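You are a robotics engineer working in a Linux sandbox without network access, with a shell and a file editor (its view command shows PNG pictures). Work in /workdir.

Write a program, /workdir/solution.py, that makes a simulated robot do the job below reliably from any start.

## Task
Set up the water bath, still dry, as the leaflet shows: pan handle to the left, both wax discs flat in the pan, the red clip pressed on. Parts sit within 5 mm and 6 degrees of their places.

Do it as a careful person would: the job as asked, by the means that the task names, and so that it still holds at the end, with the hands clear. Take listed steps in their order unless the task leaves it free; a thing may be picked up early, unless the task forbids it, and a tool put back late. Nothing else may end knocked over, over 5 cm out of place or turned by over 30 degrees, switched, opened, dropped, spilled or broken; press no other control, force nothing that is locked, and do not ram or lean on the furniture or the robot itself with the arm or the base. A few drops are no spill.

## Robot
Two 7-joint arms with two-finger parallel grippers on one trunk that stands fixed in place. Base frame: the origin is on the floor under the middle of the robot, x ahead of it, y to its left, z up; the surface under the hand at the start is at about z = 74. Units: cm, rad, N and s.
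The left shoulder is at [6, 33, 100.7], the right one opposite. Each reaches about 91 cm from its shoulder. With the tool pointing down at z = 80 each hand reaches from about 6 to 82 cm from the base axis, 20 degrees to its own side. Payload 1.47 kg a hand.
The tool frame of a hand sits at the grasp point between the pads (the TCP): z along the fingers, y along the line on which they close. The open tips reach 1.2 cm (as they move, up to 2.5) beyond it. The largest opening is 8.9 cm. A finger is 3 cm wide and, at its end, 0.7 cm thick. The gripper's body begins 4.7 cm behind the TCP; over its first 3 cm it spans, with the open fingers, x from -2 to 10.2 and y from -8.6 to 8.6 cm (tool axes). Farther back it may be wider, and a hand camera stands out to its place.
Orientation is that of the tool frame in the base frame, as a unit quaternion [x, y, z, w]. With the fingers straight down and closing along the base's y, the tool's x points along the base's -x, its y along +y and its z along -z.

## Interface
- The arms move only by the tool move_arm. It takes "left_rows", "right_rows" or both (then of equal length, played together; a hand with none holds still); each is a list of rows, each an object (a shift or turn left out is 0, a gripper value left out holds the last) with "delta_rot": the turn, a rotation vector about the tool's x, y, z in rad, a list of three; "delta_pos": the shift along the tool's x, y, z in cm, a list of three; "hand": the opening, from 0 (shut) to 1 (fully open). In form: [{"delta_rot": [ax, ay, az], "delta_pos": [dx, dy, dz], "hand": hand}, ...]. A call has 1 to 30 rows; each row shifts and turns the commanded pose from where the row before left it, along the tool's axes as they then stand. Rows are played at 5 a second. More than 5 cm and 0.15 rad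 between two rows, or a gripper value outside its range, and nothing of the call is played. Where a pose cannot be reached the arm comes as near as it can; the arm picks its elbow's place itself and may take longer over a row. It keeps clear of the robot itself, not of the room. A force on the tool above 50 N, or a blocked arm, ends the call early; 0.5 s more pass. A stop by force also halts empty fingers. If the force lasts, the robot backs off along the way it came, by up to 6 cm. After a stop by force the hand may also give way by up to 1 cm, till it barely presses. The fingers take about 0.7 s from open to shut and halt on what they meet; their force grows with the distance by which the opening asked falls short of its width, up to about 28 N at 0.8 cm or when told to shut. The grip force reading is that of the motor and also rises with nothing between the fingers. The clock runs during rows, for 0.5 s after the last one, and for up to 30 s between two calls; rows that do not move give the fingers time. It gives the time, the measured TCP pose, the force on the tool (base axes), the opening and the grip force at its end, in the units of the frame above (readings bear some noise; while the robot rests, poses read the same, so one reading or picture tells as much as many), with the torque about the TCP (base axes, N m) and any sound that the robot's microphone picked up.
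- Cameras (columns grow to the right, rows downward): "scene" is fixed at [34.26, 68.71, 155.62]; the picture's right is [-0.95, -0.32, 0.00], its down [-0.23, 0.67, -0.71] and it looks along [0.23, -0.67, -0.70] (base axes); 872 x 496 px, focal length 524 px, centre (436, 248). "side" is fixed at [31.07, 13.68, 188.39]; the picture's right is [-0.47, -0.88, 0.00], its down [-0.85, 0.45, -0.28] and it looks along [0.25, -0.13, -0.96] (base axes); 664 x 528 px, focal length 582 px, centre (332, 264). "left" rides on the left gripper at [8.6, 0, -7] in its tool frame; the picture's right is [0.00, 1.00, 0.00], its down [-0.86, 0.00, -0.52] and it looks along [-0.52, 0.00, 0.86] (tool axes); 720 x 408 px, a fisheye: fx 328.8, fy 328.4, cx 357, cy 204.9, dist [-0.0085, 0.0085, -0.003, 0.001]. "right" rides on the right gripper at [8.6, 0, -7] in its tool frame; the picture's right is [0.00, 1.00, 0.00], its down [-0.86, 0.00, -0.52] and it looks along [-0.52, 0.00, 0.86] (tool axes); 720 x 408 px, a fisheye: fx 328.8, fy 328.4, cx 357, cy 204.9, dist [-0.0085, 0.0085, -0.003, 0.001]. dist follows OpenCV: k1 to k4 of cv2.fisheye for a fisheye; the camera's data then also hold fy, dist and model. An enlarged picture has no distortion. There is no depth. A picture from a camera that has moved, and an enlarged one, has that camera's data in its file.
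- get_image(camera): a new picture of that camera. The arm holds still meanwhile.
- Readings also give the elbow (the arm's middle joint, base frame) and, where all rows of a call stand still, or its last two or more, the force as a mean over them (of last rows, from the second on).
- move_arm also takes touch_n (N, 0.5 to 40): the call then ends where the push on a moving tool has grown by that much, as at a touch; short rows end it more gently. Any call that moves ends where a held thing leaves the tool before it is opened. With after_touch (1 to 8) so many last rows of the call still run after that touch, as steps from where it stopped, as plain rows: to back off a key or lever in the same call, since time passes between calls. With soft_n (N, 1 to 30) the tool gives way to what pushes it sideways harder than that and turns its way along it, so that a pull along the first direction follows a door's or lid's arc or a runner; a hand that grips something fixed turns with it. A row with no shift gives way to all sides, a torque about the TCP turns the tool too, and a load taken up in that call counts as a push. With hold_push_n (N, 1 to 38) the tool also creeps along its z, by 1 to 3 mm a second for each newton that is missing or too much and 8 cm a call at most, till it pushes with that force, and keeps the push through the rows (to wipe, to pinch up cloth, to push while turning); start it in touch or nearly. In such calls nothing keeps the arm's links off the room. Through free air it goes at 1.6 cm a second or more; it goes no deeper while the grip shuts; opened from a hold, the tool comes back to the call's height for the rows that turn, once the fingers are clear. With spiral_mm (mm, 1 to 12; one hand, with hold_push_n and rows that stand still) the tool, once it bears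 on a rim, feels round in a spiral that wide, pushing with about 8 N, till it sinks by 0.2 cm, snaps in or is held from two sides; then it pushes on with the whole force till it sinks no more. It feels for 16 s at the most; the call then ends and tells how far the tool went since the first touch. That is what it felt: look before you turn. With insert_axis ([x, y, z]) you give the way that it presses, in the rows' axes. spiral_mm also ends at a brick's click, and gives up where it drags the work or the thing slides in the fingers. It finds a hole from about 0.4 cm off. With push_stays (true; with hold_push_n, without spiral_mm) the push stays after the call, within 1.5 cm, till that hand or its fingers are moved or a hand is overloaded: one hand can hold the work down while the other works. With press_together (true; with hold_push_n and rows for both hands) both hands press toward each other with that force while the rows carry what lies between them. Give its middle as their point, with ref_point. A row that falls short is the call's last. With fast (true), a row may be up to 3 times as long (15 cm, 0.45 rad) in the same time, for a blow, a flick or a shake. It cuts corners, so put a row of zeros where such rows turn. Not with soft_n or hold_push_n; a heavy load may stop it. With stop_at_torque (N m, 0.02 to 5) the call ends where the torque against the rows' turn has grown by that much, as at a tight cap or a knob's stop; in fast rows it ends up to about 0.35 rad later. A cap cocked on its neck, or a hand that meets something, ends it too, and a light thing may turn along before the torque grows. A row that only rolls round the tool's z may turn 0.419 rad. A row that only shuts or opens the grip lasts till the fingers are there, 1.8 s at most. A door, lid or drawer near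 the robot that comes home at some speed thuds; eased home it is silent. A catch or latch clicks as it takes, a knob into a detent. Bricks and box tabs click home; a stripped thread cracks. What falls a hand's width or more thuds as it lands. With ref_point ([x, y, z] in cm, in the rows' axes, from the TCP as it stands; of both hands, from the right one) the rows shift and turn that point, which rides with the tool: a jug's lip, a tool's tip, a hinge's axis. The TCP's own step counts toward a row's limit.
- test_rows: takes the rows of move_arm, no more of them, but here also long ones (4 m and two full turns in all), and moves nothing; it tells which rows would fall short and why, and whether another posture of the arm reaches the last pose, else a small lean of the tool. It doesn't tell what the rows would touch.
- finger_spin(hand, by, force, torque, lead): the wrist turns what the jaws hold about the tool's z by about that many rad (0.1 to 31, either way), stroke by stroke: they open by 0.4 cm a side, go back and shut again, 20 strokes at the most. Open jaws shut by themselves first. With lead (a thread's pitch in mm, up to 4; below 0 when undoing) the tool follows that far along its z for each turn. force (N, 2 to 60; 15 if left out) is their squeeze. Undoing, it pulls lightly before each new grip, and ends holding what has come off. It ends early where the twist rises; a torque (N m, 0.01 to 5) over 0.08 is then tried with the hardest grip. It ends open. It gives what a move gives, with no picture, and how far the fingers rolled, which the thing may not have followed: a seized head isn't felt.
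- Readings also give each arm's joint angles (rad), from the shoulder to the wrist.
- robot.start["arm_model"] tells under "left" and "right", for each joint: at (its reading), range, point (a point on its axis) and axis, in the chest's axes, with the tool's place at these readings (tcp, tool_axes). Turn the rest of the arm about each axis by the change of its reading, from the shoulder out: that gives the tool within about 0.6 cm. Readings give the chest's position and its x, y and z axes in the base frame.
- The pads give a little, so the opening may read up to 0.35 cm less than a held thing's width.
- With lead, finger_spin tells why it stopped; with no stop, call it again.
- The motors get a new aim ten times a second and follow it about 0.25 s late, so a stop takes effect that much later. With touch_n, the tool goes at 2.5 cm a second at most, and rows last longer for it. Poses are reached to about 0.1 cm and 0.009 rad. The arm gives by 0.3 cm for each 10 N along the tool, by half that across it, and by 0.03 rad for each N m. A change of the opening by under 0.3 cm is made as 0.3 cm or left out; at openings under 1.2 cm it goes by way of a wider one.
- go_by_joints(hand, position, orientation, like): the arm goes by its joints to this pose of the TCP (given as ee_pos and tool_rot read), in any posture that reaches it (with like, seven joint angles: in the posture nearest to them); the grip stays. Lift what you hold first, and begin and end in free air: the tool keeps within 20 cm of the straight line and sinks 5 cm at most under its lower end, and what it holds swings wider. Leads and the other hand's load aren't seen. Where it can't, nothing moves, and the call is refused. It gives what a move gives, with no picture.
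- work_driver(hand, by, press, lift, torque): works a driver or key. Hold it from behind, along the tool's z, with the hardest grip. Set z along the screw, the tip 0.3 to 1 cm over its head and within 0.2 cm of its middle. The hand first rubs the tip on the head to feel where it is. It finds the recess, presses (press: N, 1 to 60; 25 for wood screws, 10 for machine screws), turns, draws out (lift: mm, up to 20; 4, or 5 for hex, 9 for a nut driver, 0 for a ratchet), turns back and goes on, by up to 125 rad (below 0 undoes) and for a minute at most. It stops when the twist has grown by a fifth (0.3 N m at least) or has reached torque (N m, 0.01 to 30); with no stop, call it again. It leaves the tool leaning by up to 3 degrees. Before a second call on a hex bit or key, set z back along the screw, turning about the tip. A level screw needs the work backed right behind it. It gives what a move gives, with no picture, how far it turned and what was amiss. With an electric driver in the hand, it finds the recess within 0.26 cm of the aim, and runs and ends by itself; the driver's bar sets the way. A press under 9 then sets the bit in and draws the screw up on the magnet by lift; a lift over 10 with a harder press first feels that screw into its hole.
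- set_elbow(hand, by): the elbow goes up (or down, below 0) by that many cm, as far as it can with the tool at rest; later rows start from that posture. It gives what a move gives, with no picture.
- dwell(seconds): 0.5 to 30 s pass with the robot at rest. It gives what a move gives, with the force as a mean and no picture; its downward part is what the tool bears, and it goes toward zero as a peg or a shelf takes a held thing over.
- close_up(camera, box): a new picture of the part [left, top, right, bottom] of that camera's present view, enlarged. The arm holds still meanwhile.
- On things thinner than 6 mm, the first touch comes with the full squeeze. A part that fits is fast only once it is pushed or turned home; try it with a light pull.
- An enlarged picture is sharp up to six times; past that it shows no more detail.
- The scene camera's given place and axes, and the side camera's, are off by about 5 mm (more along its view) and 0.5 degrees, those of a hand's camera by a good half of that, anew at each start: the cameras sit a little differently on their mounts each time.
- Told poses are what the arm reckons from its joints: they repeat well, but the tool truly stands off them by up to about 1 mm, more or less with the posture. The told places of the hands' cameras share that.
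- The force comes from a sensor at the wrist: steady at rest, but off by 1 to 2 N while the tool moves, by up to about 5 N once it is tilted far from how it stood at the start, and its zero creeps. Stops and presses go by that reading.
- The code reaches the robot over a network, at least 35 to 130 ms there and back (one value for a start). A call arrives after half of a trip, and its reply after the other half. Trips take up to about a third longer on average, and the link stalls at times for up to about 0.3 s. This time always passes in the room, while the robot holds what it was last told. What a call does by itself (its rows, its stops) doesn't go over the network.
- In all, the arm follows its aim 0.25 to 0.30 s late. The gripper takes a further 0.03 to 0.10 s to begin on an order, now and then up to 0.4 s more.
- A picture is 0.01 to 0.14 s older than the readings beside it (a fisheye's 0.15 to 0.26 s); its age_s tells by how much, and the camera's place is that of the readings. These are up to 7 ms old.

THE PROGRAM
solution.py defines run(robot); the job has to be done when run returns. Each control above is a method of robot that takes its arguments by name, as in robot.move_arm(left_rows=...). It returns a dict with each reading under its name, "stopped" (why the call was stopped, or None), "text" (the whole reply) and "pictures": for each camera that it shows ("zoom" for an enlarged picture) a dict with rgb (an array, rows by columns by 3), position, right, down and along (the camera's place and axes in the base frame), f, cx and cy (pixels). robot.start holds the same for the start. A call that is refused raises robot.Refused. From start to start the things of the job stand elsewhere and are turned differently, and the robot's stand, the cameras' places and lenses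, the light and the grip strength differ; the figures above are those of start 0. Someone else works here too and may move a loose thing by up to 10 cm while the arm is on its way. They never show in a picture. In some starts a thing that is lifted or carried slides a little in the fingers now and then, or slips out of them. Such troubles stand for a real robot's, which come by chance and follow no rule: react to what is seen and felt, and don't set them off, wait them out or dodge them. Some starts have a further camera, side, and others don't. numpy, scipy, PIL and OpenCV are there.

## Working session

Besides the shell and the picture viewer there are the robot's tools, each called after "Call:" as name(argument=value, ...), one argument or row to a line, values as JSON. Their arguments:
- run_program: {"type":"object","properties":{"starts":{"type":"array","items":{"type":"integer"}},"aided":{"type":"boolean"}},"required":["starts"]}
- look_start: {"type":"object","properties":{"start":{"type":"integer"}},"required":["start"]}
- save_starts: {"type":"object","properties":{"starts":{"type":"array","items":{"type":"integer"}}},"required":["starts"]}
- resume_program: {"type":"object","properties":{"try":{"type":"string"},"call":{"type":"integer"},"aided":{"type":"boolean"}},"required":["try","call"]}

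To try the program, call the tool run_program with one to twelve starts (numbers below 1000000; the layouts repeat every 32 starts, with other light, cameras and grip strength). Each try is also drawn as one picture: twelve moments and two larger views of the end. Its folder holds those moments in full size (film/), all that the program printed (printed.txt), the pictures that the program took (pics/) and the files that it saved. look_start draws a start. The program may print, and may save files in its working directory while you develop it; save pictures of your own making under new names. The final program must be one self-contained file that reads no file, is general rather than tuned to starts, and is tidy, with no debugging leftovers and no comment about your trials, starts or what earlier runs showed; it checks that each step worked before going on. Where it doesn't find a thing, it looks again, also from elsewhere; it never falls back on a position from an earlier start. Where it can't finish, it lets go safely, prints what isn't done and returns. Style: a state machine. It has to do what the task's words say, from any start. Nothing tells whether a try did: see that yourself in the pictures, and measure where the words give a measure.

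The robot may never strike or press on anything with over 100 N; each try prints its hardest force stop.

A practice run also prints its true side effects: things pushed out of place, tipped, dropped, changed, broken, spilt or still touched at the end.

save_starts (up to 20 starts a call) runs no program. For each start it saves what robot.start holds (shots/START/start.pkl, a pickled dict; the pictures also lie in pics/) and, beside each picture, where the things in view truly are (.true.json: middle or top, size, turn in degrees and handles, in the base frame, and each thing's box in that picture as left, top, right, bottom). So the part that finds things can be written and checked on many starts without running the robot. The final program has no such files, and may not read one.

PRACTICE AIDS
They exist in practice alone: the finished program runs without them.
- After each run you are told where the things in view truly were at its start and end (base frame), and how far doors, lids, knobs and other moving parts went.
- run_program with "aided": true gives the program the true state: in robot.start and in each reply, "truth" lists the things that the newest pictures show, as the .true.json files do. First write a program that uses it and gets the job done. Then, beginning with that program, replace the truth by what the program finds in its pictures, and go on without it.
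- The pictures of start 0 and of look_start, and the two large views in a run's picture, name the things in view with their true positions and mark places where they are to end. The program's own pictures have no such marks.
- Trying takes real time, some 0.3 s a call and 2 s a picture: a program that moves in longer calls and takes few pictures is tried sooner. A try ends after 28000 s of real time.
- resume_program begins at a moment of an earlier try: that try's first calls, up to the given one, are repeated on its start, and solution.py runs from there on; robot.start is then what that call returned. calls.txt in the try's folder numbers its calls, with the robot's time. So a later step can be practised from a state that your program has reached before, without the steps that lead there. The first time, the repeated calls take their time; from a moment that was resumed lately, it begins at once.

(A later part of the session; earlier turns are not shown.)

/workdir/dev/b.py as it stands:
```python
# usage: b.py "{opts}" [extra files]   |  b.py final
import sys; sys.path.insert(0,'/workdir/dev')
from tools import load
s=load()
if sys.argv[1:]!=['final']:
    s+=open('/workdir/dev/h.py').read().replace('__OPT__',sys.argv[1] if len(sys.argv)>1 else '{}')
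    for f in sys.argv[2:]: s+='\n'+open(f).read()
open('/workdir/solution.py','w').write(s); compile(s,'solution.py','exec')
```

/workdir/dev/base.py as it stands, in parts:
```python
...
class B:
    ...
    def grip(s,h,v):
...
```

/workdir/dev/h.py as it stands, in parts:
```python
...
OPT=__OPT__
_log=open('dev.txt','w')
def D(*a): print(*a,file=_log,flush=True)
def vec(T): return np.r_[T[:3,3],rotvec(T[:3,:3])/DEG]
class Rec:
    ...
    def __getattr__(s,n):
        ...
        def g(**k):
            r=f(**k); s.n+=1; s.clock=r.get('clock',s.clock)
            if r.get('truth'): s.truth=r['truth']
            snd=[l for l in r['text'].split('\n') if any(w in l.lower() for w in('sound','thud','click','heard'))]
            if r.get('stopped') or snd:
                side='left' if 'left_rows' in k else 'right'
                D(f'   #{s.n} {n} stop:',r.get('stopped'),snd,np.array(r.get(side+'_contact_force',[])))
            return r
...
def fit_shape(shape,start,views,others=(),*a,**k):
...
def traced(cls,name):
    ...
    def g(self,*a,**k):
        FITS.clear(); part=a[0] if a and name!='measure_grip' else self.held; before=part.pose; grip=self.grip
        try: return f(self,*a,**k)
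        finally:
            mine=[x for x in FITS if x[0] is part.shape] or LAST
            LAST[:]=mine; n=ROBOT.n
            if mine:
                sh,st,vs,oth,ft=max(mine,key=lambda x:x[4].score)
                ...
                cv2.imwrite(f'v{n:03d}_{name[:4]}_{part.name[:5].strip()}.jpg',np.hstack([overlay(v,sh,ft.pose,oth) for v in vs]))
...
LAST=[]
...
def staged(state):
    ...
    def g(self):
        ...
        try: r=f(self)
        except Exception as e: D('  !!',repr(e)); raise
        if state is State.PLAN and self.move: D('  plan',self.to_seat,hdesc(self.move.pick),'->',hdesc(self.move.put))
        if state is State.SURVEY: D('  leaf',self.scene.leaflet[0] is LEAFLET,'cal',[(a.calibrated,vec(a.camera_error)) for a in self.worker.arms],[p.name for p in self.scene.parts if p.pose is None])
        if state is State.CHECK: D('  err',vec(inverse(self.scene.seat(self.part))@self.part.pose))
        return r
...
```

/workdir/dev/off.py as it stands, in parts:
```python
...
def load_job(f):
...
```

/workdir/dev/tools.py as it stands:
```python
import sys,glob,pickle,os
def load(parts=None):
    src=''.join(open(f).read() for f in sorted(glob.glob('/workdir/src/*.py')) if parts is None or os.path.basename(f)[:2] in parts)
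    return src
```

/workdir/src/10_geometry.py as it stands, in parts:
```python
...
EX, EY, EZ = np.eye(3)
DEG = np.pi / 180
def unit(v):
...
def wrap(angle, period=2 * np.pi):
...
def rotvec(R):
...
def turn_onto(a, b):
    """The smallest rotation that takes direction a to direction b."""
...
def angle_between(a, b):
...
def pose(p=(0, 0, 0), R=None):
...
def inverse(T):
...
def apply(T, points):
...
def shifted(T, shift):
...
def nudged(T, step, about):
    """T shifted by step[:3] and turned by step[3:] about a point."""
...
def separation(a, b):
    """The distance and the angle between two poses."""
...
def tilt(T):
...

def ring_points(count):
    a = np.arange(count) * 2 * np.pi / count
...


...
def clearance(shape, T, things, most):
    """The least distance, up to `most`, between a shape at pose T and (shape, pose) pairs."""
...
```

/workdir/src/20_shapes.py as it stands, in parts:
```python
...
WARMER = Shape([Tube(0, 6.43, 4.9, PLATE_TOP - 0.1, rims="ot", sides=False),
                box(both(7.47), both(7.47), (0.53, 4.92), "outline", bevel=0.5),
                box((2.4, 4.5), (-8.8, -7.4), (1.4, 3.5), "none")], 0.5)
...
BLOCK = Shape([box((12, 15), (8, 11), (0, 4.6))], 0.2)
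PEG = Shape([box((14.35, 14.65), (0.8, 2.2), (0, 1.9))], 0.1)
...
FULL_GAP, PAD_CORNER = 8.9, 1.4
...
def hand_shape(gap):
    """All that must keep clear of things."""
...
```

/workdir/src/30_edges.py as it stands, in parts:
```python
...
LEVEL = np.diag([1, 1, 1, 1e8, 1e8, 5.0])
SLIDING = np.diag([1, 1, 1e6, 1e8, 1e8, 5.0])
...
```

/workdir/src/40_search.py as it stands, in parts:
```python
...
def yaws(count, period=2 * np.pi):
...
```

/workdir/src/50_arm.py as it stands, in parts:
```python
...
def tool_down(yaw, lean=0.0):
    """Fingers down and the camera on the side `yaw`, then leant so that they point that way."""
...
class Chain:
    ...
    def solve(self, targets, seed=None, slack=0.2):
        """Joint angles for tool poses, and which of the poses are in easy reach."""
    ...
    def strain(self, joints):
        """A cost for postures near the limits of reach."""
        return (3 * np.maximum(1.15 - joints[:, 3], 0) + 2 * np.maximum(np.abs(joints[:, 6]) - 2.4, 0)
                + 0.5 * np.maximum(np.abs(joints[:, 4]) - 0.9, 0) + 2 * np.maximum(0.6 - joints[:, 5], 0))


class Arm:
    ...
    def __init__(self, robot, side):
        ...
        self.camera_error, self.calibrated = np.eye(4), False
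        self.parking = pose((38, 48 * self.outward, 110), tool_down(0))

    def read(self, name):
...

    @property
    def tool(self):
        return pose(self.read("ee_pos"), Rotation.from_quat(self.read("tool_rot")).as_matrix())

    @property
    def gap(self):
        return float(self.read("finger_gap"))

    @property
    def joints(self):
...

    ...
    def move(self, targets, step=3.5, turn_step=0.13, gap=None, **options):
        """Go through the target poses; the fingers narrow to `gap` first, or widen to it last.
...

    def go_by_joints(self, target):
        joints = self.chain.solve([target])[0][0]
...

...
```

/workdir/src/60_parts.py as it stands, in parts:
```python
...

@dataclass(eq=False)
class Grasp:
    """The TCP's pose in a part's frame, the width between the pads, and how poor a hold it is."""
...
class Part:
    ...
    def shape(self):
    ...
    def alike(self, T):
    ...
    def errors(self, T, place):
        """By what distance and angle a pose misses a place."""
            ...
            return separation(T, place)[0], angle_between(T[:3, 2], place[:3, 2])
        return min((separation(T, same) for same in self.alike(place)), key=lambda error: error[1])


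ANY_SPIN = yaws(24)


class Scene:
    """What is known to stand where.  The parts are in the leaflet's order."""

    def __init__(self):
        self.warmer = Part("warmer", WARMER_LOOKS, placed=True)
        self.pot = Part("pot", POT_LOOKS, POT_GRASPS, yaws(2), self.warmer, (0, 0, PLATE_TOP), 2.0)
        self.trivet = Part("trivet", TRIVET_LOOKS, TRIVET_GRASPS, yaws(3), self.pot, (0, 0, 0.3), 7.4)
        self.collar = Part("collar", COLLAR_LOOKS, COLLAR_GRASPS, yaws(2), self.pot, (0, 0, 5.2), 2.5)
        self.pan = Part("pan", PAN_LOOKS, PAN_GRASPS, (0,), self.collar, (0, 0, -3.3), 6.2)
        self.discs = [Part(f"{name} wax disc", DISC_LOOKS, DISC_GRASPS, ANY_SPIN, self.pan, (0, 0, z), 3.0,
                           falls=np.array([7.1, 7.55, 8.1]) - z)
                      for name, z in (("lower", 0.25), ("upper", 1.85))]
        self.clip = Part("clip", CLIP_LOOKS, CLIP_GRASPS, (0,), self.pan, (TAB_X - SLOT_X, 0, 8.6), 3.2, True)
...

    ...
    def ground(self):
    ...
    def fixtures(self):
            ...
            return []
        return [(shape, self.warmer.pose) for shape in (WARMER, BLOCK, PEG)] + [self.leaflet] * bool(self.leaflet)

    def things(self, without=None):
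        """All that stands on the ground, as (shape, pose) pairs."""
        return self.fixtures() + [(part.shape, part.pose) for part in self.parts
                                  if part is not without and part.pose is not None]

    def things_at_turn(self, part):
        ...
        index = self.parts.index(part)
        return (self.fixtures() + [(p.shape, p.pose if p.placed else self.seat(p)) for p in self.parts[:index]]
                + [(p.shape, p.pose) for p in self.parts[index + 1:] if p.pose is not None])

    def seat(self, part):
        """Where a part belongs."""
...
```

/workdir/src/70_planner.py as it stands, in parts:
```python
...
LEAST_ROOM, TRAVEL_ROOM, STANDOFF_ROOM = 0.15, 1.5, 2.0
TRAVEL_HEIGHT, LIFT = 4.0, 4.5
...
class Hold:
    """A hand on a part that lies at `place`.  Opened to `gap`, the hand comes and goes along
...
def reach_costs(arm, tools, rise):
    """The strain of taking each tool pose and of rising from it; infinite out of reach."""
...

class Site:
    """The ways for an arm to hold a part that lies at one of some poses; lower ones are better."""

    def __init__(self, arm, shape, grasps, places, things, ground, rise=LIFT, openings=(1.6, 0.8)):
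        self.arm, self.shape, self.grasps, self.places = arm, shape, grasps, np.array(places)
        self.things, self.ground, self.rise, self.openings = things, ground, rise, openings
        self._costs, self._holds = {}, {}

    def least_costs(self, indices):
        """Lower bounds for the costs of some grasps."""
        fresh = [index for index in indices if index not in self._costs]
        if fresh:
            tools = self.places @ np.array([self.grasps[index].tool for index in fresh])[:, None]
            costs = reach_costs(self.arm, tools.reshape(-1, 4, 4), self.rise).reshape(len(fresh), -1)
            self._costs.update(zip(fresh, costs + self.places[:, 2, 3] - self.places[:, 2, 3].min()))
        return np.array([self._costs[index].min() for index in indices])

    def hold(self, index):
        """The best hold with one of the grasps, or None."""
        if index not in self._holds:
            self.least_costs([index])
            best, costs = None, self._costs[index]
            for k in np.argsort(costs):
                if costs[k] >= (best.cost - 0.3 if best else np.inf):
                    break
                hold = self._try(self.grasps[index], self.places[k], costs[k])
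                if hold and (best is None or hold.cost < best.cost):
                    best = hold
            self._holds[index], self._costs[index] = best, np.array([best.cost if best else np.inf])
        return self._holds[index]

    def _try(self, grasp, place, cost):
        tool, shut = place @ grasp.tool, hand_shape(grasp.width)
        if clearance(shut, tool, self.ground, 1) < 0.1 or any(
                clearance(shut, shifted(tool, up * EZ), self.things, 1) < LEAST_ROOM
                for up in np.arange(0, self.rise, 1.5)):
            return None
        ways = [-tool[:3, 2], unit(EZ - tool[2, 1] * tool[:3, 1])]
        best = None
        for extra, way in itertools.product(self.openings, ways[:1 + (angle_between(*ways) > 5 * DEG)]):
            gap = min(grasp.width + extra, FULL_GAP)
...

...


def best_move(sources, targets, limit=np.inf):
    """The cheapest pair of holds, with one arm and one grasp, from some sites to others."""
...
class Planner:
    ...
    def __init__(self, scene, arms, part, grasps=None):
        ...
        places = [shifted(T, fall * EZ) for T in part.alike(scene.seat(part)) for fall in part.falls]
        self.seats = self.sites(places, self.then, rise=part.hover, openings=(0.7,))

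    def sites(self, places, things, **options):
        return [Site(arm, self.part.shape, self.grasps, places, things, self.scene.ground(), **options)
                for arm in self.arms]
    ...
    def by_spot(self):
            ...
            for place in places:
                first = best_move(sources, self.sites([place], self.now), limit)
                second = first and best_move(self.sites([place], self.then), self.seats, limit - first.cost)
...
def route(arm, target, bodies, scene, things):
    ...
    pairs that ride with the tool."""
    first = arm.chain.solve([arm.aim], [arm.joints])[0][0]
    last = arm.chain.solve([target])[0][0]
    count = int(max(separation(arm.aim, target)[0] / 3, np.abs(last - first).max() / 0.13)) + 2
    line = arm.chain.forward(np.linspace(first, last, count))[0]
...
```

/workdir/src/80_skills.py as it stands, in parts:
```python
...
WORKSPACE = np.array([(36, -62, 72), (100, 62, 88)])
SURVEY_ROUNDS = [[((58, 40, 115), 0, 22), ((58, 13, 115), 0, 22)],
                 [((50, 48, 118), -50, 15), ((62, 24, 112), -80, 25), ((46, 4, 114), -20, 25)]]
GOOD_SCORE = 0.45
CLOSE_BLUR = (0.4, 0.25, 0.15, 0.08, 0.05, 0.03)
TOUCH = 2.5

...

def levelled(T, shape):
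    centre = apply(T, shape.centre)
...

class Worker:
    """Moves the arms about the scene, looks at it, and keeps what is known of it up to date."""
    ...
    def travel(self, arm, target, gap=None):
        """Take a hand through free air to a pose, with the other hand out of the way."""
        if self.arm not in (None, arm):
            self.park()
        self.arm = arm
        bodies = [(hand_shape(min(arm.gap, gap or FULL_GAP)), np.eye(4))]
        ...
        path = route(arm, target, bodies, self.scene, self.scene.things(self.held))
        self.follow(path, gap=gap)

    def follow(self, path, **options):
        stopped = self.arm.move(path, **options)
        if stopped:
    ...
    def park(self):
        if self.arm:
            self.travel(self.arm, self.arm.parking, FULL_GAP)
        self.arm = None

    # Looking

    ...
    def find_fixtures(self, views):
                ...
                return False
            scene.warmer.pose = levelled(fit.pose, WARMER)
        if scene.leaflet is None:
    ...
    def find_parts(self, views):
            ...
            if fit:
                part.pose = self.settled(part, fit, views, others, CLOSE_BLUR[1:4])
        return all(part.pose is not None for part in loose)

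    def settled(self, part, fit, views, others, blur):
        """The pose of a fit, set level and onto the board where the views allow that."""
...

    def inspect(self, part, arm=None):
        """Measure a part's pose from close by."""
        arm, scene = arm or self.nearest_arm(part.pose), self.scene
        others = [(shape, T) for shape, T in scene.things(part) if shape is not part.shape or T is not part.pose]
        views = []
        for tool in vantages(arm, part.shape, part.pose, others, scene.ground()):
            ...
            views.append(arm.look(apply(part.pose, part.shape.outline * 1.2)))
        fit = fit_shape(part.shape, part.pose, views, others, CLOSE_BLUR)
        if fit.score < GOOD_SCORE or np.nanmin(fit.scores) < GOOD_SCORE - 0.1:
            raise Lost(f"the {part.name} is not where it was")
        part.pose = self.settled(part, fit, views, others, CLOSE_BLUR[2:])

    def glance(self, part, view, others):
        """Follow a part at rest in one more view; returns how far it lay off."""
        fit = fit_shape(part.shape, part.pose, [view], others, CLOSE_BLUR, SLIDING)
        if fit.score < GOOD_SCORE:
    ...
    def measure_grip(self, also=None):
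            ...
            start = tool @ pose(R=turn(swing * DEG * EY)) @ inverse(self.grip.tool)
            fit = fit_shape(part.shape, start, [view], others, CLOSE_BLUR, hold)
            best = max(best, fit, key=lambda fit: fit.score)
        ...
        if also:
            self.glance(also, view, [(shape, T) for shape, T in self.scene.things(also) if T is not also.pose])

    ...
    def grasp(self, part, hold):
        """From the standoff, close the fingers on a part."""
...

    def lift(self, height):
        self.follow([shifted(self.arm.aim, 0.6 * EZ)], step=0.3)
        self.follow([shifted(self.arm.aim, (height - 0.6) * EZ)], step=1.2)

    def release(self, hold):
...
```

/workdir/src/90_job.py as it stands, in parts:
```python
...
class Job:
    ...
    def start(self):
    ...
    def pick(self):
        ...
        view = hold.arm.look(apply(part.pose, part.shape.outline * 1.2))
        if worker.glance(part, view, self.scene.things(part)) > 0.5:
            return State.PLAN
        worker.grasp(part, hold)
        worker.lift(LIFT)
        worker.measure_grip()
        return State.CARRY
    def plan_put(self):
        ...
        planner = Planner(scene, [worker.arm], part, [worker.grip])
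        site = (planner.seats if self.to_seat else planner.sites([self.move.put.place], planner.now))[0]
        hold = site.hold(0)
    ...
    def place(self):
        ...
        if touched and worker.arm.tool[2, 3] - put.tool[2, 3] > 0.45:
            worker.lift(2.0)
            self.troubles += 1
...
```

```bash
cd /workdir; python3 - <<'EOF'
p='dev/h.py'; s=open(p).read()
s=s.replace("""        FITS.clear(); part=a[0]""","""        global DEPTH
        if not DEPTH: FITS.clear()
        DEPTH+=1; part=a[0]""")
s=s.replace("""            mine=[x for x in FITS if x[0] is part.shape] or LAST
            LAST[:]=mine; n=ROBOT.n""","""            DEPTH-=1; mine=[x for x in FITS if x[0] is part.shape]; n=ROBOT.n""")
s=s.replace("LAST=[]","DEPTH=0")
s=s.replace("""            snd=[""","""            if OPT.get('joints') and n in('move_arm','go_by_joints'):
                side='left' if 'left_rows' in k or k.get('hand')=='left' else 'right'; D(f'    #{s.n} {side}',np.array(r[side+'_ee_pos']),np.array(r[side+'_joint angles']),r[side+'_finger_gap'])
            snd=[""")
s=s.replace("D(f'   #{s.n} {n} stop:',r.get('stopped'),snd,","D(f'   #{s.n} {n} stop:',(r.get('stopped') or '').replace('the force on the tool changed by as much as was asked; the commanded pose now lies on the row\\'s line, as far along as the tool got','touch'),snd,")
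s=s.replace("except Exception as e: D('  !!',repr(e)); raise","except Exception as e: D('  !!',repr(e),[(a.joints,a.aim[:3,3]) for a in self.worker.arms if a is self.worker.arm]); raise")
s=s.replace("D('  err',vec(inverse(self.scene.seat(self.part))@self.part.pose))","D('  err',(inverse(self.scene.seat(self.part))@self.part.pose)[:3,3],np.array(self.part.errors(self.part.pose,self.scene.seat(self.part)))/[1,DEG])")
open(p,'w').write(s)
EOF
python3 dev/b.py "{'views':1,'joints':1,'resume':'/workdir/runs/009_start0/s166_PLAN.pkl'}"
```

```text
(no output)
```

Call:
resume_program(
  try="009_start0",
  call=166,
)

```text
start 0: the program ran to its end; ended at 310 s after 4 calls; force stops 0; side effects: none; picture: runs/010_start0/film.png
truly, at the start (base frame, cm): enamel pot middle [67.9, 28.0, 78.3], turned 167.0 degrees; trivet middle [50.5, 28.6, 76.1], turned 93.0 degrees; steam collar middle [71.1, -41.2, 76.7], turned -77.0 degrees; melting pan middle [53.5, -40.2, 80.4], turned -83.0 degrees; wax disc middle [49.2, 10.5, 76.1], turned -114.0 degrees; wax disc middle [62.2, 10.4, 76.1], turned 8.0 degrees; dial thermometer middle [54.1, -20.8, 77.2], turned 48.0 degrees; thermometer clip middle [62.6, -22.7, 76.4], turned -18.0 degrees; wax warmer middle [62.4, -7.0, 78.2], turned -90.0 degrees; yellow work board middle [62.0, -7.0, 76.9], turned -90.0 degrees
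truly, at the end (base frame, cm): enamel pot middle [63.0, -7.0, 84.1], turned 90.0 degrees; trivet middle [61.9, -6.5, 82.3], turned 150.0 degrees; steam collar middle [62.9, -6.9, 87.8], turned -90.0 degrees; melting pan middle [62.9, -2.1, 88.2], turned -90.0 degrees; wax disc middle [49.2, 10.5, 76.1], turned -114.0 degrees; wax disc middle [62.2, 10.4, 76.1], turned 8.0 degrees; dial thermometer middle [54.3, -20.5, 77.2], turned 48.0 degrees; thermometer clip middle [62.6, -22.7, 76.4], turned -18.0 degrees; wax warmer middle [62.4, -7.0, 78.2], turned -90.0 degrees; yellow work board middle [62.0, -7.0, 76.9], turned -90.0 degrees; water bath leaflet middle [92.2, 2.8, 87.3], turned -98.0 degrees
plan: the left hand finds no free way
```

```bash
cd /workdir; cat runs/010_start0/dev.txt; python3 -c "
import pickle;d=pickle.load(open('shots/0/start.pkl','rb'));print(d['arm_model']['left'])"
```

```text
#166 t0 w0 cpu0 PLAN lower wax disc
    #167 right [ 38.16 -47.98 110.07] [ 0.52 -0.58 -0.68  2.05 -0.35  1.57 -0.08] 8.84
    #168 left [64.14 13.86 89.99] [ 2.75 -0.83 -2.08  1.44 -0.74  1.31  1.77] 8.88
  !! Trouble('the left hand finds no free way') [(array([ 2.74, -0.83, -2.08,  1.45, -0.74,  1.3 ,  1.77]), array([64.19, 13.92, 89.92]))]
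#170 t310 w6 cpu1 RECOVER lower wax disc
end #170 t310 w6
{'at': [0.73758, -0.2447, -0.07592, 1.8881, -0.01972, 1.49784, -2.47819], 'range': [[-3.05433, 3.05433], [-2.02458, 2.05949], [-3.05433, 3.05433], [-0.05236, 3.15905], [-3.05433, 3.05433], [-1.65806, 3.10669], [-3.05433, 3.05433]], 'point': [[6.0, 33.0, 0.0], [6.0, 33.0, 0.0], [0.75, 37.78, 28.43], [4.77, 34.65, 29.7], [32.18, 13.33, 34.92], [32.18, 13.33, 34.92], [38.16, 8.65, 25.22]], 'axis': [[0.0, 0.0, -1.0], [0.6725, 0.7401, 0.0], [0.1793, -0.163, -0.9702], [0.6162, 0.7874, -0.0184], [-0.7846, 0.6157, 0.0731], [0.6174, 0.7866, 0.0013], [-0.0006, -0.0012, 1.0]], 'slides': [False, False, False, False, False, False, False], 'tcp': [38.17, 8.67, 10.24], 'tool_axes': [[-1.0, 0.002, -0.0006], [0.002, 1.0, 0.0012], [0.0006, 0.0012, -1.0]]}
```

```bash
cd /workdir; python3 - <<'EOF'
p='src/70_planner.py'; s=open(p).read()
s=s.replace('''    first = arm.chain.solve([arm.aim], [arm.joints])[0][0]
    last = arm.chain.solve([target])[0][0]
''','''    first, last = arm.chain.solve([arm.aim, target])[0]
    first[6] = arm.joints[6] + wrap(first[6] - arm.joints[6])
''')
open(p,'w').write(s)
p='dev/h.py'; s=open(p).read()
s=s.replace("if OPT.get('joints') and n in('move_arm','go_by_joints'):","if n in('move_arm','go_by_joints'):")
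s=s.replace("""; D(f'    #{s.n} {side}',np.array(r[side+'_ee_pos']),np.array(r[side+'_joint angles']),r[side+'_finger_gap'])""","""; print(s.n,side,*r[side+'_ee_pos'],*r[side+'_tool_rot'],*r[side+'_joint angles'],*r[side+'_elbow'],r[side+'_finger_gap'],*r[side+'_contact_force'],file=_jl,flush=True)""")
s=s.replace("_log=open('dev.txt','w')","_log=open('dev.txt','w'); _jl=open('joints.txt','w')")
open(p,'w').write(s)
EOF
python3 dev/b.py "{'views':1,'resume':'/workdir/runs/009_start0/s166_PLAN.pkl'}"
```

```text
(no output)
```

Call:
resume_program(
  try="009_start0",
  call=166,
)

```text
start 0: the program ran to its end; ended at 338 s after 19 calls; force stops 0; side effects: wax disc1 is still touched; picture: runs/011_start0/film.png
truly, at the start (base frame, cm): enamel pot middle [67.9, 28.0, 78.3], turned 167.0 degrees; trivet middle [50.5, 28.6, 76.1], turned 93.0 degrees; steam collar middle [71.1, -41.2, 76.7], turned -77.0 degrees; melting pan middle [53.5, -40.2, 80.4], turned -83.0 degrees; wax disc middle [49.2, 10.5, 76.1], turned -114.0 degrees; wax disc middle [62.2, 10.4, 76.1], turned 8.0 degrees; dial thermometer middle [54.1, -20.8, 77.2], turned 48.0 degrees; thermometer clip middle [62.6, -22.7, 76.4], turned -18.0 degrees; wax warmer middle [62.4, -7.0, 78.2], turned -90.0 degrees; yellow work board middle [62.0, -7.0, 76.9], turned -90.0 degrees
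truly, at the end (base frame, cm): enamel pot middle [63.0, -7.0, 84.1], turned 90.0 degrees; steam collar middle [62.9, -6.9, 87.8], turned -90.0 degrees; melting pan middle [62.9, -2.1, 88.2], turned -90.0 degrees; wax disc middle [49.2, 10.5, 76.1], turned -114.0 degrees; wax disc middle [62.1, 10.4, 80.6], turned 8.0 degrees; dial thermometer middle [54.3, -20.5, 77.2], turned 48.0 degrees; thermometer clip middle [62.6, -22.7, 76.4], turned -18.0 degrees; wax warmer middle [62.4, -7.0, 78.2], turned -90.0 degrees; yellow work board middle [62.0, -7.0, 76.9], turned -90.0 degrees; water bath leaflet middle [92.2, 2.8, 87.3], turned -98.0 degrees
carry: the left hand finds no free way
```

```bash
cd /workdir; cat runs/011_start0/dev.txt
```

```text
#166 t0 w0 cpu0 PLAN lower wax disc
  #173 inspect lower wax disc [0.86, 0.78] [0.85 0.88] 131 d [-0.02 -0.09 -0.02 -1.11 -0.13 -5.4 ] at [62.14 10.31 75.2 ] tilt 1.1 hd -18.6
  plan True l w5.18 g6.8 c0.0 sl17 at[61.92 10.13 78.3 ] cam-131 -> l w5.18 g5.9 c0.5 sl16 at[63.   -7.27 93.76] cam-67
#173 t314 w11 cpu3 PICK lower wax disc
  #177 glance lower wax disc [0.89] [0.89] 55 d [ 0.04 -0.01  0.    0.   -0.    8.68] at [62.17 10.3  75.2 ] tilt 1.1 hd -10.0
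  #185 measure_grip lower wax disc [0.88] [0.88] 53 d [-0.12  0.02  0.11  0.31  2.52  0.11] at [62.02 10.38 79.87] tilt 1.8 hd -9.6
#185 t338 w26 cpu4 CARRY lower wax disc
  !! Trouble('the left hand finds no free way') [(array([ 2.58, -1.38, -1.64,  1.47, -1.09,  1.42, -1.27]), array([61.99, 10.1 , 82.8 ]))]
#185 t338 w27 cpu4 RECOVER lower wax disc
end #185 t338 w27
```

```bash
cd /workdir; cat > dev/t11.py <<'EOF'
from off import *
job=load_job('runs/011_start0/s185_RECOVER.pkl'); sc=job.scene; w=job.worker; a=w.arm; p=job.part
T=shifted(job.put.tool,3*EZ)
print(a.chain.solve([a.aim,T]))
for up in(0,1.5,3,4.5,6):
    S=shifted(T,up*EZ); print(up,a.chain.solve([S]),clearance(hand_shape(5.2),S,sc.things(p),3),clearance(p.shape,S@inverse(w.grip.tool),sc.things(p),3))
for up in(0,1.5,3,4.5,6,9,12,15):
    S=shifted(a.aim,up*EZ); print(up,a.chain.solve([S])[1],clearance(hand_shape(5.2),S,sc.things(p),3),clearance(p.shape,S@inverse(w.grip.tool),sc.things(p),3))
EOF
python3 dev/t11.py
```

```text
(array([[ 0.265,  0.652,  0.038,  1.538,  0.306,  1.039, -2.011],
       [ 0.523,  0.654,  0.031,  1.199,  0.256,  1.091, -0.989]]), array([ True,  True]))
0 (array([[ 0.523,  0.654,  0.031,  1.199,  0.256,  1.091, -0.989]]), array([ True])) 2.457084829369445 1.8970231372202395
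1.5 (array([[ 0.523,  0.651,  0.03 ,  1.162,  0.252,  1.13 , -0.979]]), array([ True])) 3 1.8970246270878097
3 (array([[ 0.522,  0.651,  0.029,  1.12 ,  0.248,  1.171, -0.969]]), array([ True])) 3 3
4.5 (array([[ 0.522,  0.654,  0.028,  1.072,  0.244,  1.214, -0.958]]), array([ True])) 3 3
6 (array([[ 0.521,  0.662,  0.028,  1.018,  0.241,  1.26 , -0.947]]), array([ True])) 3 3
0 [ True] 0.9440512463689563 3
1.5 [ True] 0.7035755326826449 3
3 [ True] 0.532838579767303 3
4.5 [ True] 0.744439864427122 3
6 [ True] 0.24659794312781025 2.815970491577378
9 [ True] -0.45229134042069974 0.2732170305739842
12 [ True] 1.231898843761826 0.5091962231266628
15 [ True] 3 3
```

```bash
cd /workdir; python3 - <<'EOF'
p='src/70_planner.py'; s=open(p).read()
a=s.index('class Site:'); b=s.index('def best_move')
s=s[:a]+'''class Site:
    """The ways for an arm to hold a part at one of some poses, of which lower ones are better.
    With a `hover`, the part is put there from that high above; with none, it is taken away."""

    def __init__(self, arm, shape, grasps, places, things, ground, hover=None):
        self.arm, self.shape, self.grasps, self.places = arm, shape, grasps, np.array(places)
        self.things, self.ground, self.hover = things, ground, hover
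        self.openings = (0.7,) if hover else (1.6, 0.8)
        self._costs, self._holds = {}, {}

    def least_costs(self, indices):
        """Lower bounds for the costs of some grasps."""
        fresh = [index for index in indices if index not in self._costs]
        if fresh:
            tools = self.places @ np.array([self.grasps[index].tool for index in fresh])[:, None]
            costs = reach_costs(self.arm, tools.reshape(-1, 4, 4), self.hover or LIFT)
            heights = self.places[:, 2, 3] - self.places[:, 2, 3].min()
            self._costs.update(zip(fresh, costs.reshape(len(fresh), -1) + heights))
        return np.array([self._costs[index].min() for index in indices])

    def hold(self, index):
        """The best hold with one of the grasps, or None."""
        if index not in self._holds:
            self.least_costs([index])
            best, costs = None, self._costs[index]
            for k in np.argsort(costs):
                if costs[k] >= (best.cost - 0.3 if best else np.inf):
                    break
                hold = self._try(self.grasps[index], self.places[k], costs[k])
                if hold and (best is None or hold.cost < best.cost):
                    best = hold
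            self._holds[index], self._costs[index] = best, np.array([best.cost if best else np.inf])
        return self._holds[index]

    def _try(self, grasp, place, cost):
        tool, shut = place @ grasp.tool, hand_shape(grasp.width)
        if clearance(shut, tool, self.ground, 1) < 0.1 or any(
                clearance(shut, shifted(tool, up * EZ), self.things, 1) < LEAST_ROOM
                for up in np.arange(0, self.hover or 1, 1.5)):
            return None
        ways = [-tool[:3, 2], unit(EZ - tool[2, 1] * tool[:3, 1])]
        best = None
        for extra, way in itertools.product(self.openings, ways[:1 + (angle_between(*ways) > 5 * DEG)]):
            gap = min(grasp.width + extra, FULL_GAP)
            room, length = self._way_out(hand_shape(gap), tool, way, place)
            total = cost + 3 * max(0.4 * self.openings[0] - room, 0)
            if room >= LEAST_ROOM and (best is None or total < best.cost) \\
                    and self.arm.chain.solve([shifted(tool, length * way)])[1][0]:
                best = Hold(self.arm, grasp, place, gap, length * way, total)
            if best and room >= 0.4 * extra:
                break
        return best

    def _way_out(self, hand, tool, way, place):
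        """The least room of the open hand along a way, and how far it must go to be clear."""
        things, least = self.things + [(self.shape, place)], np.inf
        for length in (0, 1, 2, 3, 4.5, 6, 7.5, 9, 10.5, 12, 14, 16, 18):
            room = clearance(hand, shifted(tool, length * way), things, STANDOFF_ROOM)
            least, clear = min(least, room), room >= STANDOFF_ROOM
            if length and not self.hover and least >= LEAST_ROOM:
                carried = clearance(self.shape, shifted(place, length * way), self.things, TRAVEL_ROOM)
                if carried < -0.15:
                    break
                clear = clear and carried >= TRAVEL_ROOM and length * way[2] > TRAVEL_HEIGHT + 0.2
            if clear or least < LEAST_ROOM:
                return least, length
        return 0.0, 0.0


'''+s[b:]
s=s.replace("self.seats = self.sites(places, self.then, rise=part.hover, openings=(0.7,))","self.seats = self.sites(places, self.then, part.hover)")
s=s.replace('''    def sites(self, places, things, **options):
        return [Site(arm, self.part.shape, self.grasps, places, things, self.scene.ground(), **options)''','''    def sites(self, places, things, hover=None):
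        return [Site(arm, self.part.shape, self.grasps, places, things, self.scene.ground(), hover)''')
s=s.replace("best_move(sources, self.sites([place], self.now), limit)","best_move(sources, self.sites([place], self.now, LIFT), limit)")
open(p,'w').write(s)

p='src/90_job.py'; s=open(p).read()
s=s.replace("planner.sites([self.move.put.place], planner.now)","planner.sites([self.move.put.place], planner.now, LIFT)")
s=s.replace("        worker.lift(LIFT)\n","        worker.lift(hold.standoff)\n").replace("worker.lift(2.0)","worker.lift(2.0 * EZ)")
open(p,'w').write(s)

p='src/80_skills.py'; s=open(p).read()
s=s.replace('''    def lift(self, height):
        self.follow([shifted(self.arm.aim, 0.6 * EZ)], step=0.3)
        self.follow([shifted(self.arm.aim, (height - 0.6) * EZ)], step=1.2)
''','''    def lift(self, shift):
        start = self.arm.aim
        self.follow([shifted(start, up * EZ) for up in (0.2, 0.6)] + [shifted(start, shift)], step=1.2)
''')
a=s.index('    def settled'); b=s.index('    def inspect')
s=s[:a]+s[b:]
s=s.replace('''                part.pose = self.settled(part, fit, views, others, CLOSE_BLUR[1:4])
''','''                part.pose = part.settled(fit, views, others, CLOSE_BLUR[1:4])
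                if abs(part.pose[2, 3] - scene.board_level) < 0.3:
                    part.pose[2, 3] = scene.board_level
''')
s=s.replace("part.pose = self.settled(part, fit, views, others, CLOSE_BLUR[2:])","part.pose = part.settled(fit, views, others, CLOSE_BLUR[2:])")
s=s.replace("fit = fit_shape(part.shape, part.pose, views, others, CLOSE_BLUR)","fit = part.fit(part.pose, views, others)")
s=s.replace("fit = fit_shape(part.shape, part.pose, [view], others, CLOSE_BLUR, SLIDING)","fit = part.fit(part.pose, [view], others, hold=SLIDING)")
s=s.replace("fit = fit_shape(part.shape, start, [view], others, CLOSE_BLUR, hold)","fit = part.fit(start, [view], others, hold=hold)")
s=s.replace("CLOSE_BLUR = (0.4, 0.25, 0.15, 0.08, 0.05, 0.03)\n","")
a=s.index('def levelled'); b=s.index('class Worker')
s=s[:a]+s[b:]
s=s.replace("levelled(fit.pose, WARMER)","levelled(fit.pose, WARMER.centre)")
s=s.replace('''        others = [(shape, T) for shape, T in scene.things(part) if shape is not part.shape or T is not part.pose]
''','''        others = scene.things(part)
''')
s=s.replace("self.glance(also, view, [(shape, T) for shape, T in self.scene.things(also) if T is not also.pose])","self.glance(also, view)")
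s=s.replace("def glance(self, part, view, others):","def glance(self, part, view):").replace("part.fit(part.pose, [view], others, hold=SLIDING)","part.fit(part.pose, [view], self.scene.things(part), hold=SLIDING)")
open(p,'w').write(s)
p='src/90_job.py'; s=open(p).read()
s=s.replace("worker.glance(part, view, self.scene.things(part))","worker.glance(part, view)")
open(p,'w').write(s)

p='src/10_geometry.py'; s=open(p).read()
s=s.replace('''def ring_points(count):''','''def levelled(T, centre):
    """T turned about a point of its own frame till its z stands upright."""
    return nudged(T, np.concatenate([np.zeros(3), rotvec(turn_onto(T[:3, 2], EZ))]), apply(T, centre))


def ring_points(count):''')
open(p,'w').write(s)

p='src/60_parts.py'; s=open(p).read()
s=s.replace('''        return min((separation(T, same) for same in self.alike(place)), key=lambda error: error[1])


ANY_SPIN = yaws(24)
''','''        return min((separation(T, same) for same in self.alike(place)), key=lambda error: error[1])

    def fit(self, start, views, others, blur=CLOSE_BLUR, hold=None):
        """Fit the part to some views.  A spin that does not show stays as it is."""
        fit = fit_shape(self.shape, start, views, others, blur, hold)
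        if self.spins is ANY_SPIN:
            fit.pose = pose(fit.pose[:3, 3], turn_onto(start[:3, 2], fit.pose[:3, 2]) @ start[:3, :3])
        return fit

    def settled(self, fit, views, others, blur):
        """The pose of a fit, set level if the views bear that out as well."""
        if tilt(fit.pose) < 12 * DEG:
            level = self.fit(levelled(fit.pose, self.shape.centre), views, others, blur, LEVEL)
            if level.score > fit.score - 0.04:
                return level.pose
        return fit.pose
''')
s=s.replace('''@dataclass(eq=False)
class Part:''','''ANY_SPIN = yaws(24)
CLOSE_BLUR = (0.4, 0.25, 0.15, 0.08, 0.05, 0.03)


@dataclass(eq=False)
class Part:''')
s=s.replace('''        return [(shape, self.warmer.pose) for shape in (WARMER, BLOCK, PEG)] + [self.leaflet] * bool(self.leaflet)
''','''        return [(shape, self.warmer.pose) for shape in (BLOCK, PEG)] + [self.leaflet] * bool(self.leaflet)
''')
s=s.replace("for part in self.parts\n                                  if part is not without","for part in [self.warmer] + self.parts\n                                  if part is not without")
s=s.replace("for p in self.parts[:index]]","for p in [self.warmer] + self.parts[:index]]")
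open(p,'w').write(s)
EOF
python3 dev/b.py "{'views':1,'resume':'/workdir/runs/009_start0/s166_PLAN.pkl'}"
```

```text
(no output)
```

Call:
resume_program(
  try="009_start0",
  call=166,
)

```text
start 0: the program ran to its end; ended at 351 s after 27 calls; force stops 0; side effects: none; picture: runs/012_start0/film.png
truly, at the start (base frame, cm): enamel pot middle [67.9, 28.0, 78.3], turned 167.0 degrees; trivet middle [50.5, 28.6, 76.1], turned 93.0 degrees; steam collar middle [71.1, -41.2, 76.7], turned -77.0 degrees; melting pan middle [53.5, -40.2, 80.4], turned -83.0 degrees; wax disc middle [49.2, 10.5, 76.1], turned -114.0 degrees; wax disc middle [62.2, 10.4, 76.1], turned 8.0 degrees; dial thermometer middle [54.1, -20.8, 77.2], turned 48.0 degrees; thermometer clip middle [62.6, -22.7, 76.4], turned -18.0 degrees; wax warmer middle [62.4, -7.0, 78.2], turned -90.0 degrees; yellow work board middle [62.0, -7.0, 76.9], turned -90.0 degrees
truly, at the end (base frame, cm): enamel pot middle [63.0, -7.0, 84.1], turned 90.0 degrees; trivet middle [61.9, -6.5, 82.3], turned 150.0 degrees; steam collar middle [62.9, -6.9, 87.8], turned -90.0 degrees; melting pan middle [62.9, -2.1, 88.2], turned -90.0 degrees; wax disc middle [49.2, 10.5, 76.1], turned -114.0 degrees; wax disc middle [63.0, -7.3, 84.3], turned 44.0 degrees; dial thermometer middle [54.3, -20.5, 77.2], turned 48.0 degrees; thermometer clip middle [62.6, -22.7, 76.4], turned -18.0 degrees; wax warmer middle [62.4, -7.0, 78.2], turned -90.0 degrees; yellow work board middle [62.0, -7.0, 76.9], turned -90.0 degrees; water bath leaflet middle [92.2, 2.8, 87.3], turned -98.0 degrees
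check: the left arm fell short
```

```bash
cd /workdir; cat runs/012_start0/dev.txt
```

```text
#166 t0 w0 cpu0 PLAN lower wax disc
  #173 inspect lower wax disc [0.87, 0.85] [0.87 0.87] 131 d [-0.01 -0.07 -0.03 -0.    0.   -0.  ] at [62.15 10.33 75.19] tilt 1.1 hd -13.2
  plan True l w5.18 g6.8 c0.0 sl16 at[61.96 10.07 78.28] cam-126 -> l w5.18 g5.9 c0.5 sl16 at[63.   -7.27 93.76] cam-67
#173 t314 w10 cpu3 PICK lower wax disc
  #177 glance lower wax disc [0.91] [0.91] 56 d [ 0.02 -0.    0.    0.   -0.    0.  ] at [62.16 10.33 75.19] tilt 0.0 hd -13.2
  #184 measure_grip lower wax disc [0.87] [0.87] 55 d [-0.13 -0.01 -0.09 -0.38  1.67 -0.11] at [63.21 11.95 82.45] tilt 1.6 hd -12.9
#184 t337 w24 cpu3 CARRY lower wax disc
  #187 glance pan [0.69] [0.69] 205 d [-0.01 -0.05 -0.    0.   -0.   -0.19] at [62.87 -7.03 83.12] tilt 0.0 hd -90.2
  #187 measure_grip lower wax disc [0.86] [0.86] 53 d [ 0.06 -0.01 -0.05 -0.39  0.07 -0.12] at [62.95 -6.94 93.09] tilt 0.5 hd 30.4
#188 t343 w29 cpu3 PLACE lower wax disc
#192 t350 w34 cpu3 CHECK lower wax disc
  !! Trouble('the left arm fell short') [(array([ 3.06, -1.2 , -1.56,  1.1 , -1.23,  1.52,  0.05]), array([62.86, -6.42, 97.04]))]
#193 t351 w35 cpu4 RECOVER lower wax disc
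end #193 t351 w35
```

```bash
cd /workdir; cat > dev/x1.py <<'EOF'
def experiment(job):
    w=job.worker; a=w.arms[0]
    def rep(t):
        q=a.chain.solve([a.aim])[0][0]; D(t,a.aim[:3,3],'real',a.joints,'model',q,'elb',a.read('elbow'),'err',round(separation(a.aim,a.tool)[0],2))
    w.arms[1].go_by_joints(pose((55,-50,112),tool_down(0)))
    a.go_by_joints(pose((55,50,112),tool_down(0))); rep('park'); w.arm=a
    for p,yaw,lean in [((58,40,115),0,22),((58,13,115),0,22),((68,28,92),60,0),((63,-7,98),0,0),((50,28,90),-90,0),((50,28,100),0,0),((45,28,100),0,36),((63,-7,98),-60,0),((49,10,92),90,0),((49,10,95),-90,30),((68,3,97),0,0),((55,50,112),0,0),((63,-7,98),0,0),((50,40,92),120,0),((63,-7,98),-60,0),((55,50,112),0,0)]:
        try: w.travel(a,pose(p,tool_down(yaw*DEG,lean*DEG))); rep((yaw,lean))
        except Trouble as e: D(e); rep('x')
    a.reading=a.robot.set_elbow(hand='left',by=20); rep('elbow'); D(a.reading['text'][:300])
EOF
python3 dev/b.py "{}" dev/x1.py
```

```text
(no output)
```

Call:
run_program(
  starts=[0],
)

```text
start 0: the program ran to its end; ended at 86 s after 21 calls; force stops 0; side effects: none; picture: runs/013_start0/film.png
truly, at the start (base frame, cm): enamel pot middle [67.9, 28.0, 78.3], turned 167.0 degrees; trivet middle [50.5, 28.6, 76.1], turned 93.0 degrees; steam collar middle [71.1, -41.2, 76.7], turned -77.0 degrees; melting pan middle [53.5, -40.2, 80.4], turned -83.0 degrees; wax disc middle [49.2, 10.5, 76.1], turned -114.0 degrees; wax disc middle [62.2, 10.4, 76.1], turned 8.0 degrees; dial thermometer middle [54.1, -20.8, 77.2], turned 48.0 degrees; thermometer clip middle [62.6, -22.7, 76.4], turned -18.0 degrees; wax warmer middle [62.4, -7.0, 78.2], turned -90.0 degrees; yellow work board middle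 [62.0, -7.0, 76.9], turned -90.0 degrees
truly, at the end (base frame, cm): enamel pot middle [67.9, 28.0, 78.3], turned 167.0 degrees; trivet middle [50.5, 28.6, 76.1], turned 93.0 degrees; steam collar middle [71.1, -41.2, 76.7], turned -77.0 degrees; melting pan middle [53.5, -40.2, 80.4], turned -83.0 degrees; wax disc middle [49.2, 10.5, 76.1], turned -114.0 degrees; wax disc middle [62.2, 10.4, 76.1], turned 8.0 degrees; dial thermometer middle [54.1, -20.8, 77.2], turned 48.0 degrees; thermometer clip middle [62.6, -22.7, 76.4], turned -18.0 degrees
```

```bash
cd /workdir; cat runs/013_start0/dev.txt
```

```text
park [ 55.  50. 112.] real [-0.32  0.17 -0.01  1.4   0.    1.58 -0.34] model [-0.33  0.17 -0.    1.4  -0.    1.58 -0.33] elb [ 15.51  36.3  128.69] err 0.08
(0, 22) [ 58.  40. 115.] real [-0.23 -0.13  0.07  1.79  0.07  1.1  -0.18] model [-0.16 -0.13 -0.    1.79  0.06  1.1  -0.17] elb [  7.51  33.01 130.4 ] err 0.09
(0, 22) [ 58.  13. 115.] real [ 0.02  0.01  0.41  1.63 -0.17  1.16  0.47] model [ 0.43  0.   -0.    1.64 -0.17  1.16  0.47] elb [ 10.98  30.77 129.99] err 0.11
(60, 0) [68. 28. 92.] real [-0.05  0.56  0.18  1.41 -0.1   1.18  1.18] model [0.08 0.56 0.   1.41 0.   1.18 1.13] elb [ 26.09  33.1  122.7 ] err 0.06
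the left arm fell short
x [62.1  -6.61 97.9 ] real [ 0.55  1.07  0.35  0.38 -0.31  1.71  0.68] model [ 0.62  0.92 -0.    0.78 -0.    1.59  0.62] elb [ 29.01  16.9  110.51] err 0.0
(-90, 0) [50. 28. 90.] real [-0.35 -0.    0.46  2.25  0.    0.9  -1.46] model [ 0.11 -0.01  0.    2.25 -0.    0.9  -1.46] elb [ 11.1   32.41 130.  ] err 0.14
(0, 0) [ 50.  28. 100.] real [-0.38 -0.12  0.46  2.06  0.06  1.19  0.05] model [ 0.11 -0.11  0.    2.06 -0.    1.19  0.11] elb [  8.01  31.32 130.31] err 0.09
(0, 36) [ 45.  28. 100.] real [-0.22 -0.73  0.41  2.78  0.39  0.44 -0.12] model [ 0.12 -0.69  0.03  2.8  -0.17  0.41  0.28] elb [ -9.1  27.5 125.8] err 0.06
the left arm fell short
x [62.02 -6.64 97.99] real [ 0.52  1.11  0.64  0.33 -0.57  1.76 -0.34] model [ 0.62  0.92 -0.    0.78 -0.    1.59 -0.43] elb [ 28.91  16.4  109.91] err 0.0
(90, 0) [49. 10. 92.] real [-0.03  0.13  0.54  2.05 -0.08  0.98  2.11] model [0.49 0.11 0.   2.05 0.   0.98 2.06] elb [ 14.3   30.61 129.21] err 0.11
(-90, 30) [49. 10. 95.] real [-0.25 -0.02  0.55  2.2   0.66  0.91 -1.68] model [ 0.3  -0.02  0.    2.2   0.65  0.9  -1.66] elb [ 10.49  31.31 130.09] err 0.12
(0, 0) [68.  3. 97.] real [ 0.39  1.01  0.21  0.51 -0.17  1.63  0.49] model [ 0.45  0.93 -0.    0.78 -0.    1.57  0.45] elb [ 31.01  21.41 112.  ] err 0.01
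(0, 0) [ 55.  50. 112.] real [-0.33  0.18 -0.    1.38  0.    1.59 -0.34] model [-0.33  0.17 -0.    1.4  -0.    1.58 -0.33] elb [ 15.89  36.4  128.62] err 0.29
the left arm fell short
x [61.92 -6.75 97.99] real [ 0.58  1.07  0.21  0.37 -0.18  1.71  0.65] model [0.62 0.92 0.   0.78 0.   1.6  0.61] elb [ 29.01  16.71 110.41] err 0.0
(120, 0) [50. 40. 92.] real [ 0.04 -0.03 -0.2   2.21 -0.    0.96  1.94] model [-0.16 -0.02 -0.    2.21  0.    0.96  1.94] elb [ 10.29  33.89 130.1 ] err 0.14
the left arm fell short
x [61.98 -6.71 98.03] real [ 0.55  1.04  0.31  0.43 -0.27  1.69 -0.37] model [ 0.62  0.92 -0.    0.78 -0.    1.6  -0.43] elb [ 28.89  17.09 111.2 ] err 0.0
(0, 0) [ 55.  50. 112.] real [-0.26  0.17 -0.08  1.39  0.02  1.58 -0.35] model [-0.33  0.17 -0.    1.4  -0.    1.58 -0.33] elb [ 15.71  36.1  128.72] err 0.19
elbow [ 55.  50. 112.] real [-0.26  0.17 -0.08  1.39  0.01  1.57 -0.35] model [-0.33  0.17 -0.    1.4  -0.    1.58 -0.33] elb [ 15.7   36.   128.69] err 0.16
clock: 86.4
left_ee_pos: [55.15, 50.05, 112.03]
left_tool_rot: [1.0, -0.003, 0.002, -0.001]
left_contact_force: [-0.3, 0.2, 0.0]
left_wrist_torque: [-0.04, -0.05, 0.0]
left_finger_gap: 8.88
left_grip_force: 0.1
left_joint angles: [-0.262, 0.171, -0.082, 1.393, 0.014, 1.574, -0.351]
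left_elbow: [15.7
end #21 t86 w41
```

```bash
cd /workdir; python3 - <<'EOF'
p='src/50_arm.py'; s=open(p).read()
s=s.replace("pose((38, 48 * self.outward, 110), tool_down(0))","pose((56, 50 * self.outward, 111), tool_down(0))")
s=s.replace('''        """A cost for postures near the limits of reach."""
        return (3 * np.maximum(1.15 - joints[:, 3], 0) + 2 * np.maximum(np.abs(joints[:, 6]) - 2.4, 0)
                + 0.5 * np.maximum(np.abs(joints[:, 4]) - 0.9, 0) + 2 * np.maximum(0.6 - joints[:, 5], 0))
''','''        """A cost for postures near the limits of reach, or with the upper arm leaning back."""
        excess = [0.05 - joints[:, 1], 1.15 - joints[:, 3], np.abs(joints[:, 4]) - 0.9,
                  0.6 - joints[:, 5], np.abs(joints[:, 6]) - 2.3]
        return np.array([2, 3, 0.5, 2, 2]) @ np.maximum(excess, 0)
''')
s=s.replace('''    def go_by_joints(self, target):''','''    @property
    def swivel(self):
        """How far the elbow has wandered from standing upright."""
        return abs(self.joints[2])

    def raise_elbow(self):
        self.reading = self.robot.set_elbow(hand=self.side, by=15)

    def go_by_joints(self, target):''')
open(p,'w').write(s)
p='src/80_skills.py'; s=open(p).read()
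s=s.replace('''        if self.arm not in (None, arm):
            self.park()
''','''        if self.arm not in (None, arm) or (arm.swivel > 1.2 and not self.held and target is not arm.parking):
            self.park()
''')
s=s.replace('''        self.follow(path, gap=gap)
''','''        self.follow(path, gap=gap)
        if 0.4 < arm.swivel < 1.3 and arm.joints[1] > 0.3:
            arm.raise_elbow()
''')
s=s.replace('''            self.travel(self.arm, self.arm.parking, FULL_GAP)
''','''            self.travel(self.arm, self.arm.parking, FULL_GAP)
            if self.arm.swivel > 0.4:
                self.arm.go_by_joints(self.arm.parking)
''')
s=s.replace("[((58, 40, 115), 0, 22), ((58, 13, 115), 0, 22)]","[((61, 40, 115), 0, 22), ((61, 13, 115), 0, 22)]")
open(p,'w').write(s)
p='src/60_parts.py'; s=open(p).read()
s=s.replace("self.pot, (0, 0, 0.3), 7.4","self.pot, (0, 0, 0.45), 7.3").replace("self.pot, (0, 0, 5.2), 2.5","self.pot, (0, 0, 5.3), 2.5").replace('(("lower", 0.25), ("upper", 1.85))','(("lower", 0.33), ("upper", 1.93))')
s=s.replace('DISC_GRASPS, ANY_SPIN, self.pan','DISC_GRASPS, ANY_SPIN, self.pan').replace("falls=np.array([7.1, 7.55, 8.1]) - z","falls=np.array([7.55, 8.1]) - z")
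open(p,'w').write(s)
EOF
python3 dev/b.py "{'views':1}"
```

```text
(no output)
```

Call:
run_program(
  starts=[0],
)

```text
start 0: the program ran to its end; ended at 142 s after 84 calls; force stops 0; side effects: none; picture: runs/014_start0/film.png
truly, at the start (base frame, cm): enamel pot middle [67.9, 28.0, 78.3], turned 167.0 degrees; trivet middle [50.5, 28.6, 76.1], turned 93.0 degrees; steam collar middle [71.1, -41.2, 76.7], turned -77.0 degrees; melting pan middle [53.5, -40.2, 80.4], turned -83.0 degrees; wax disc middle [49.2, 10.5, 76.1], turned -114.0 degrees; wax disc middle [62.2, 10.4, 76.1], turned 8.0 degrees; dial thermometer middle [54.1, -20.8, 77.2], turned 48.0 degrees; thermometer clip middle [62.6, -22.7, 76.4], turned -18.0 degrees; wax warmer middle [62.4, -7.0, 78.2], turned -90.0 degrees; yellow work board middle [62.0, -7.0, 76.9], turned -90.0 degrees
truly, at the end (base frame, cm): enamel pot middle [63.1, -7.0, 84.1], turned -91.0 degrees; trivet middle [61.9, -4.4, 86.5], turned 147.0 degrees; steam collar middle [71.1, -41.2, 76.7], turned -77.0 degrees; melting pan middle [53.5, -40.2, 80.4], turned -83.0 degrees; wax disc middle [49.2, 10.5, 76.1], turned -114.0 degrees; wax disc middle [62.2, 10.4, 76.1], turned 8.0 degrees; dial thermometer middle [54.3, -20.5, 77.2], turned 48.0 degrees; thermometer clip middle [62.6, -22.7, 76.4], turned -18.0 degrees; wax warmer middle [62.4, -7.0, 78.2], turned -90.0 degrees; yellow work board middle [62.0, -7.0, 76.9], turned -90.0 degrees; water bath leaflet middle [92.2, 2.8, 87.3], turned -98.0 degrees
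carry: the left arm stopped: stopped in row 14 (left hand): the held thing left the tool; the commanded pose is now the measured one
```

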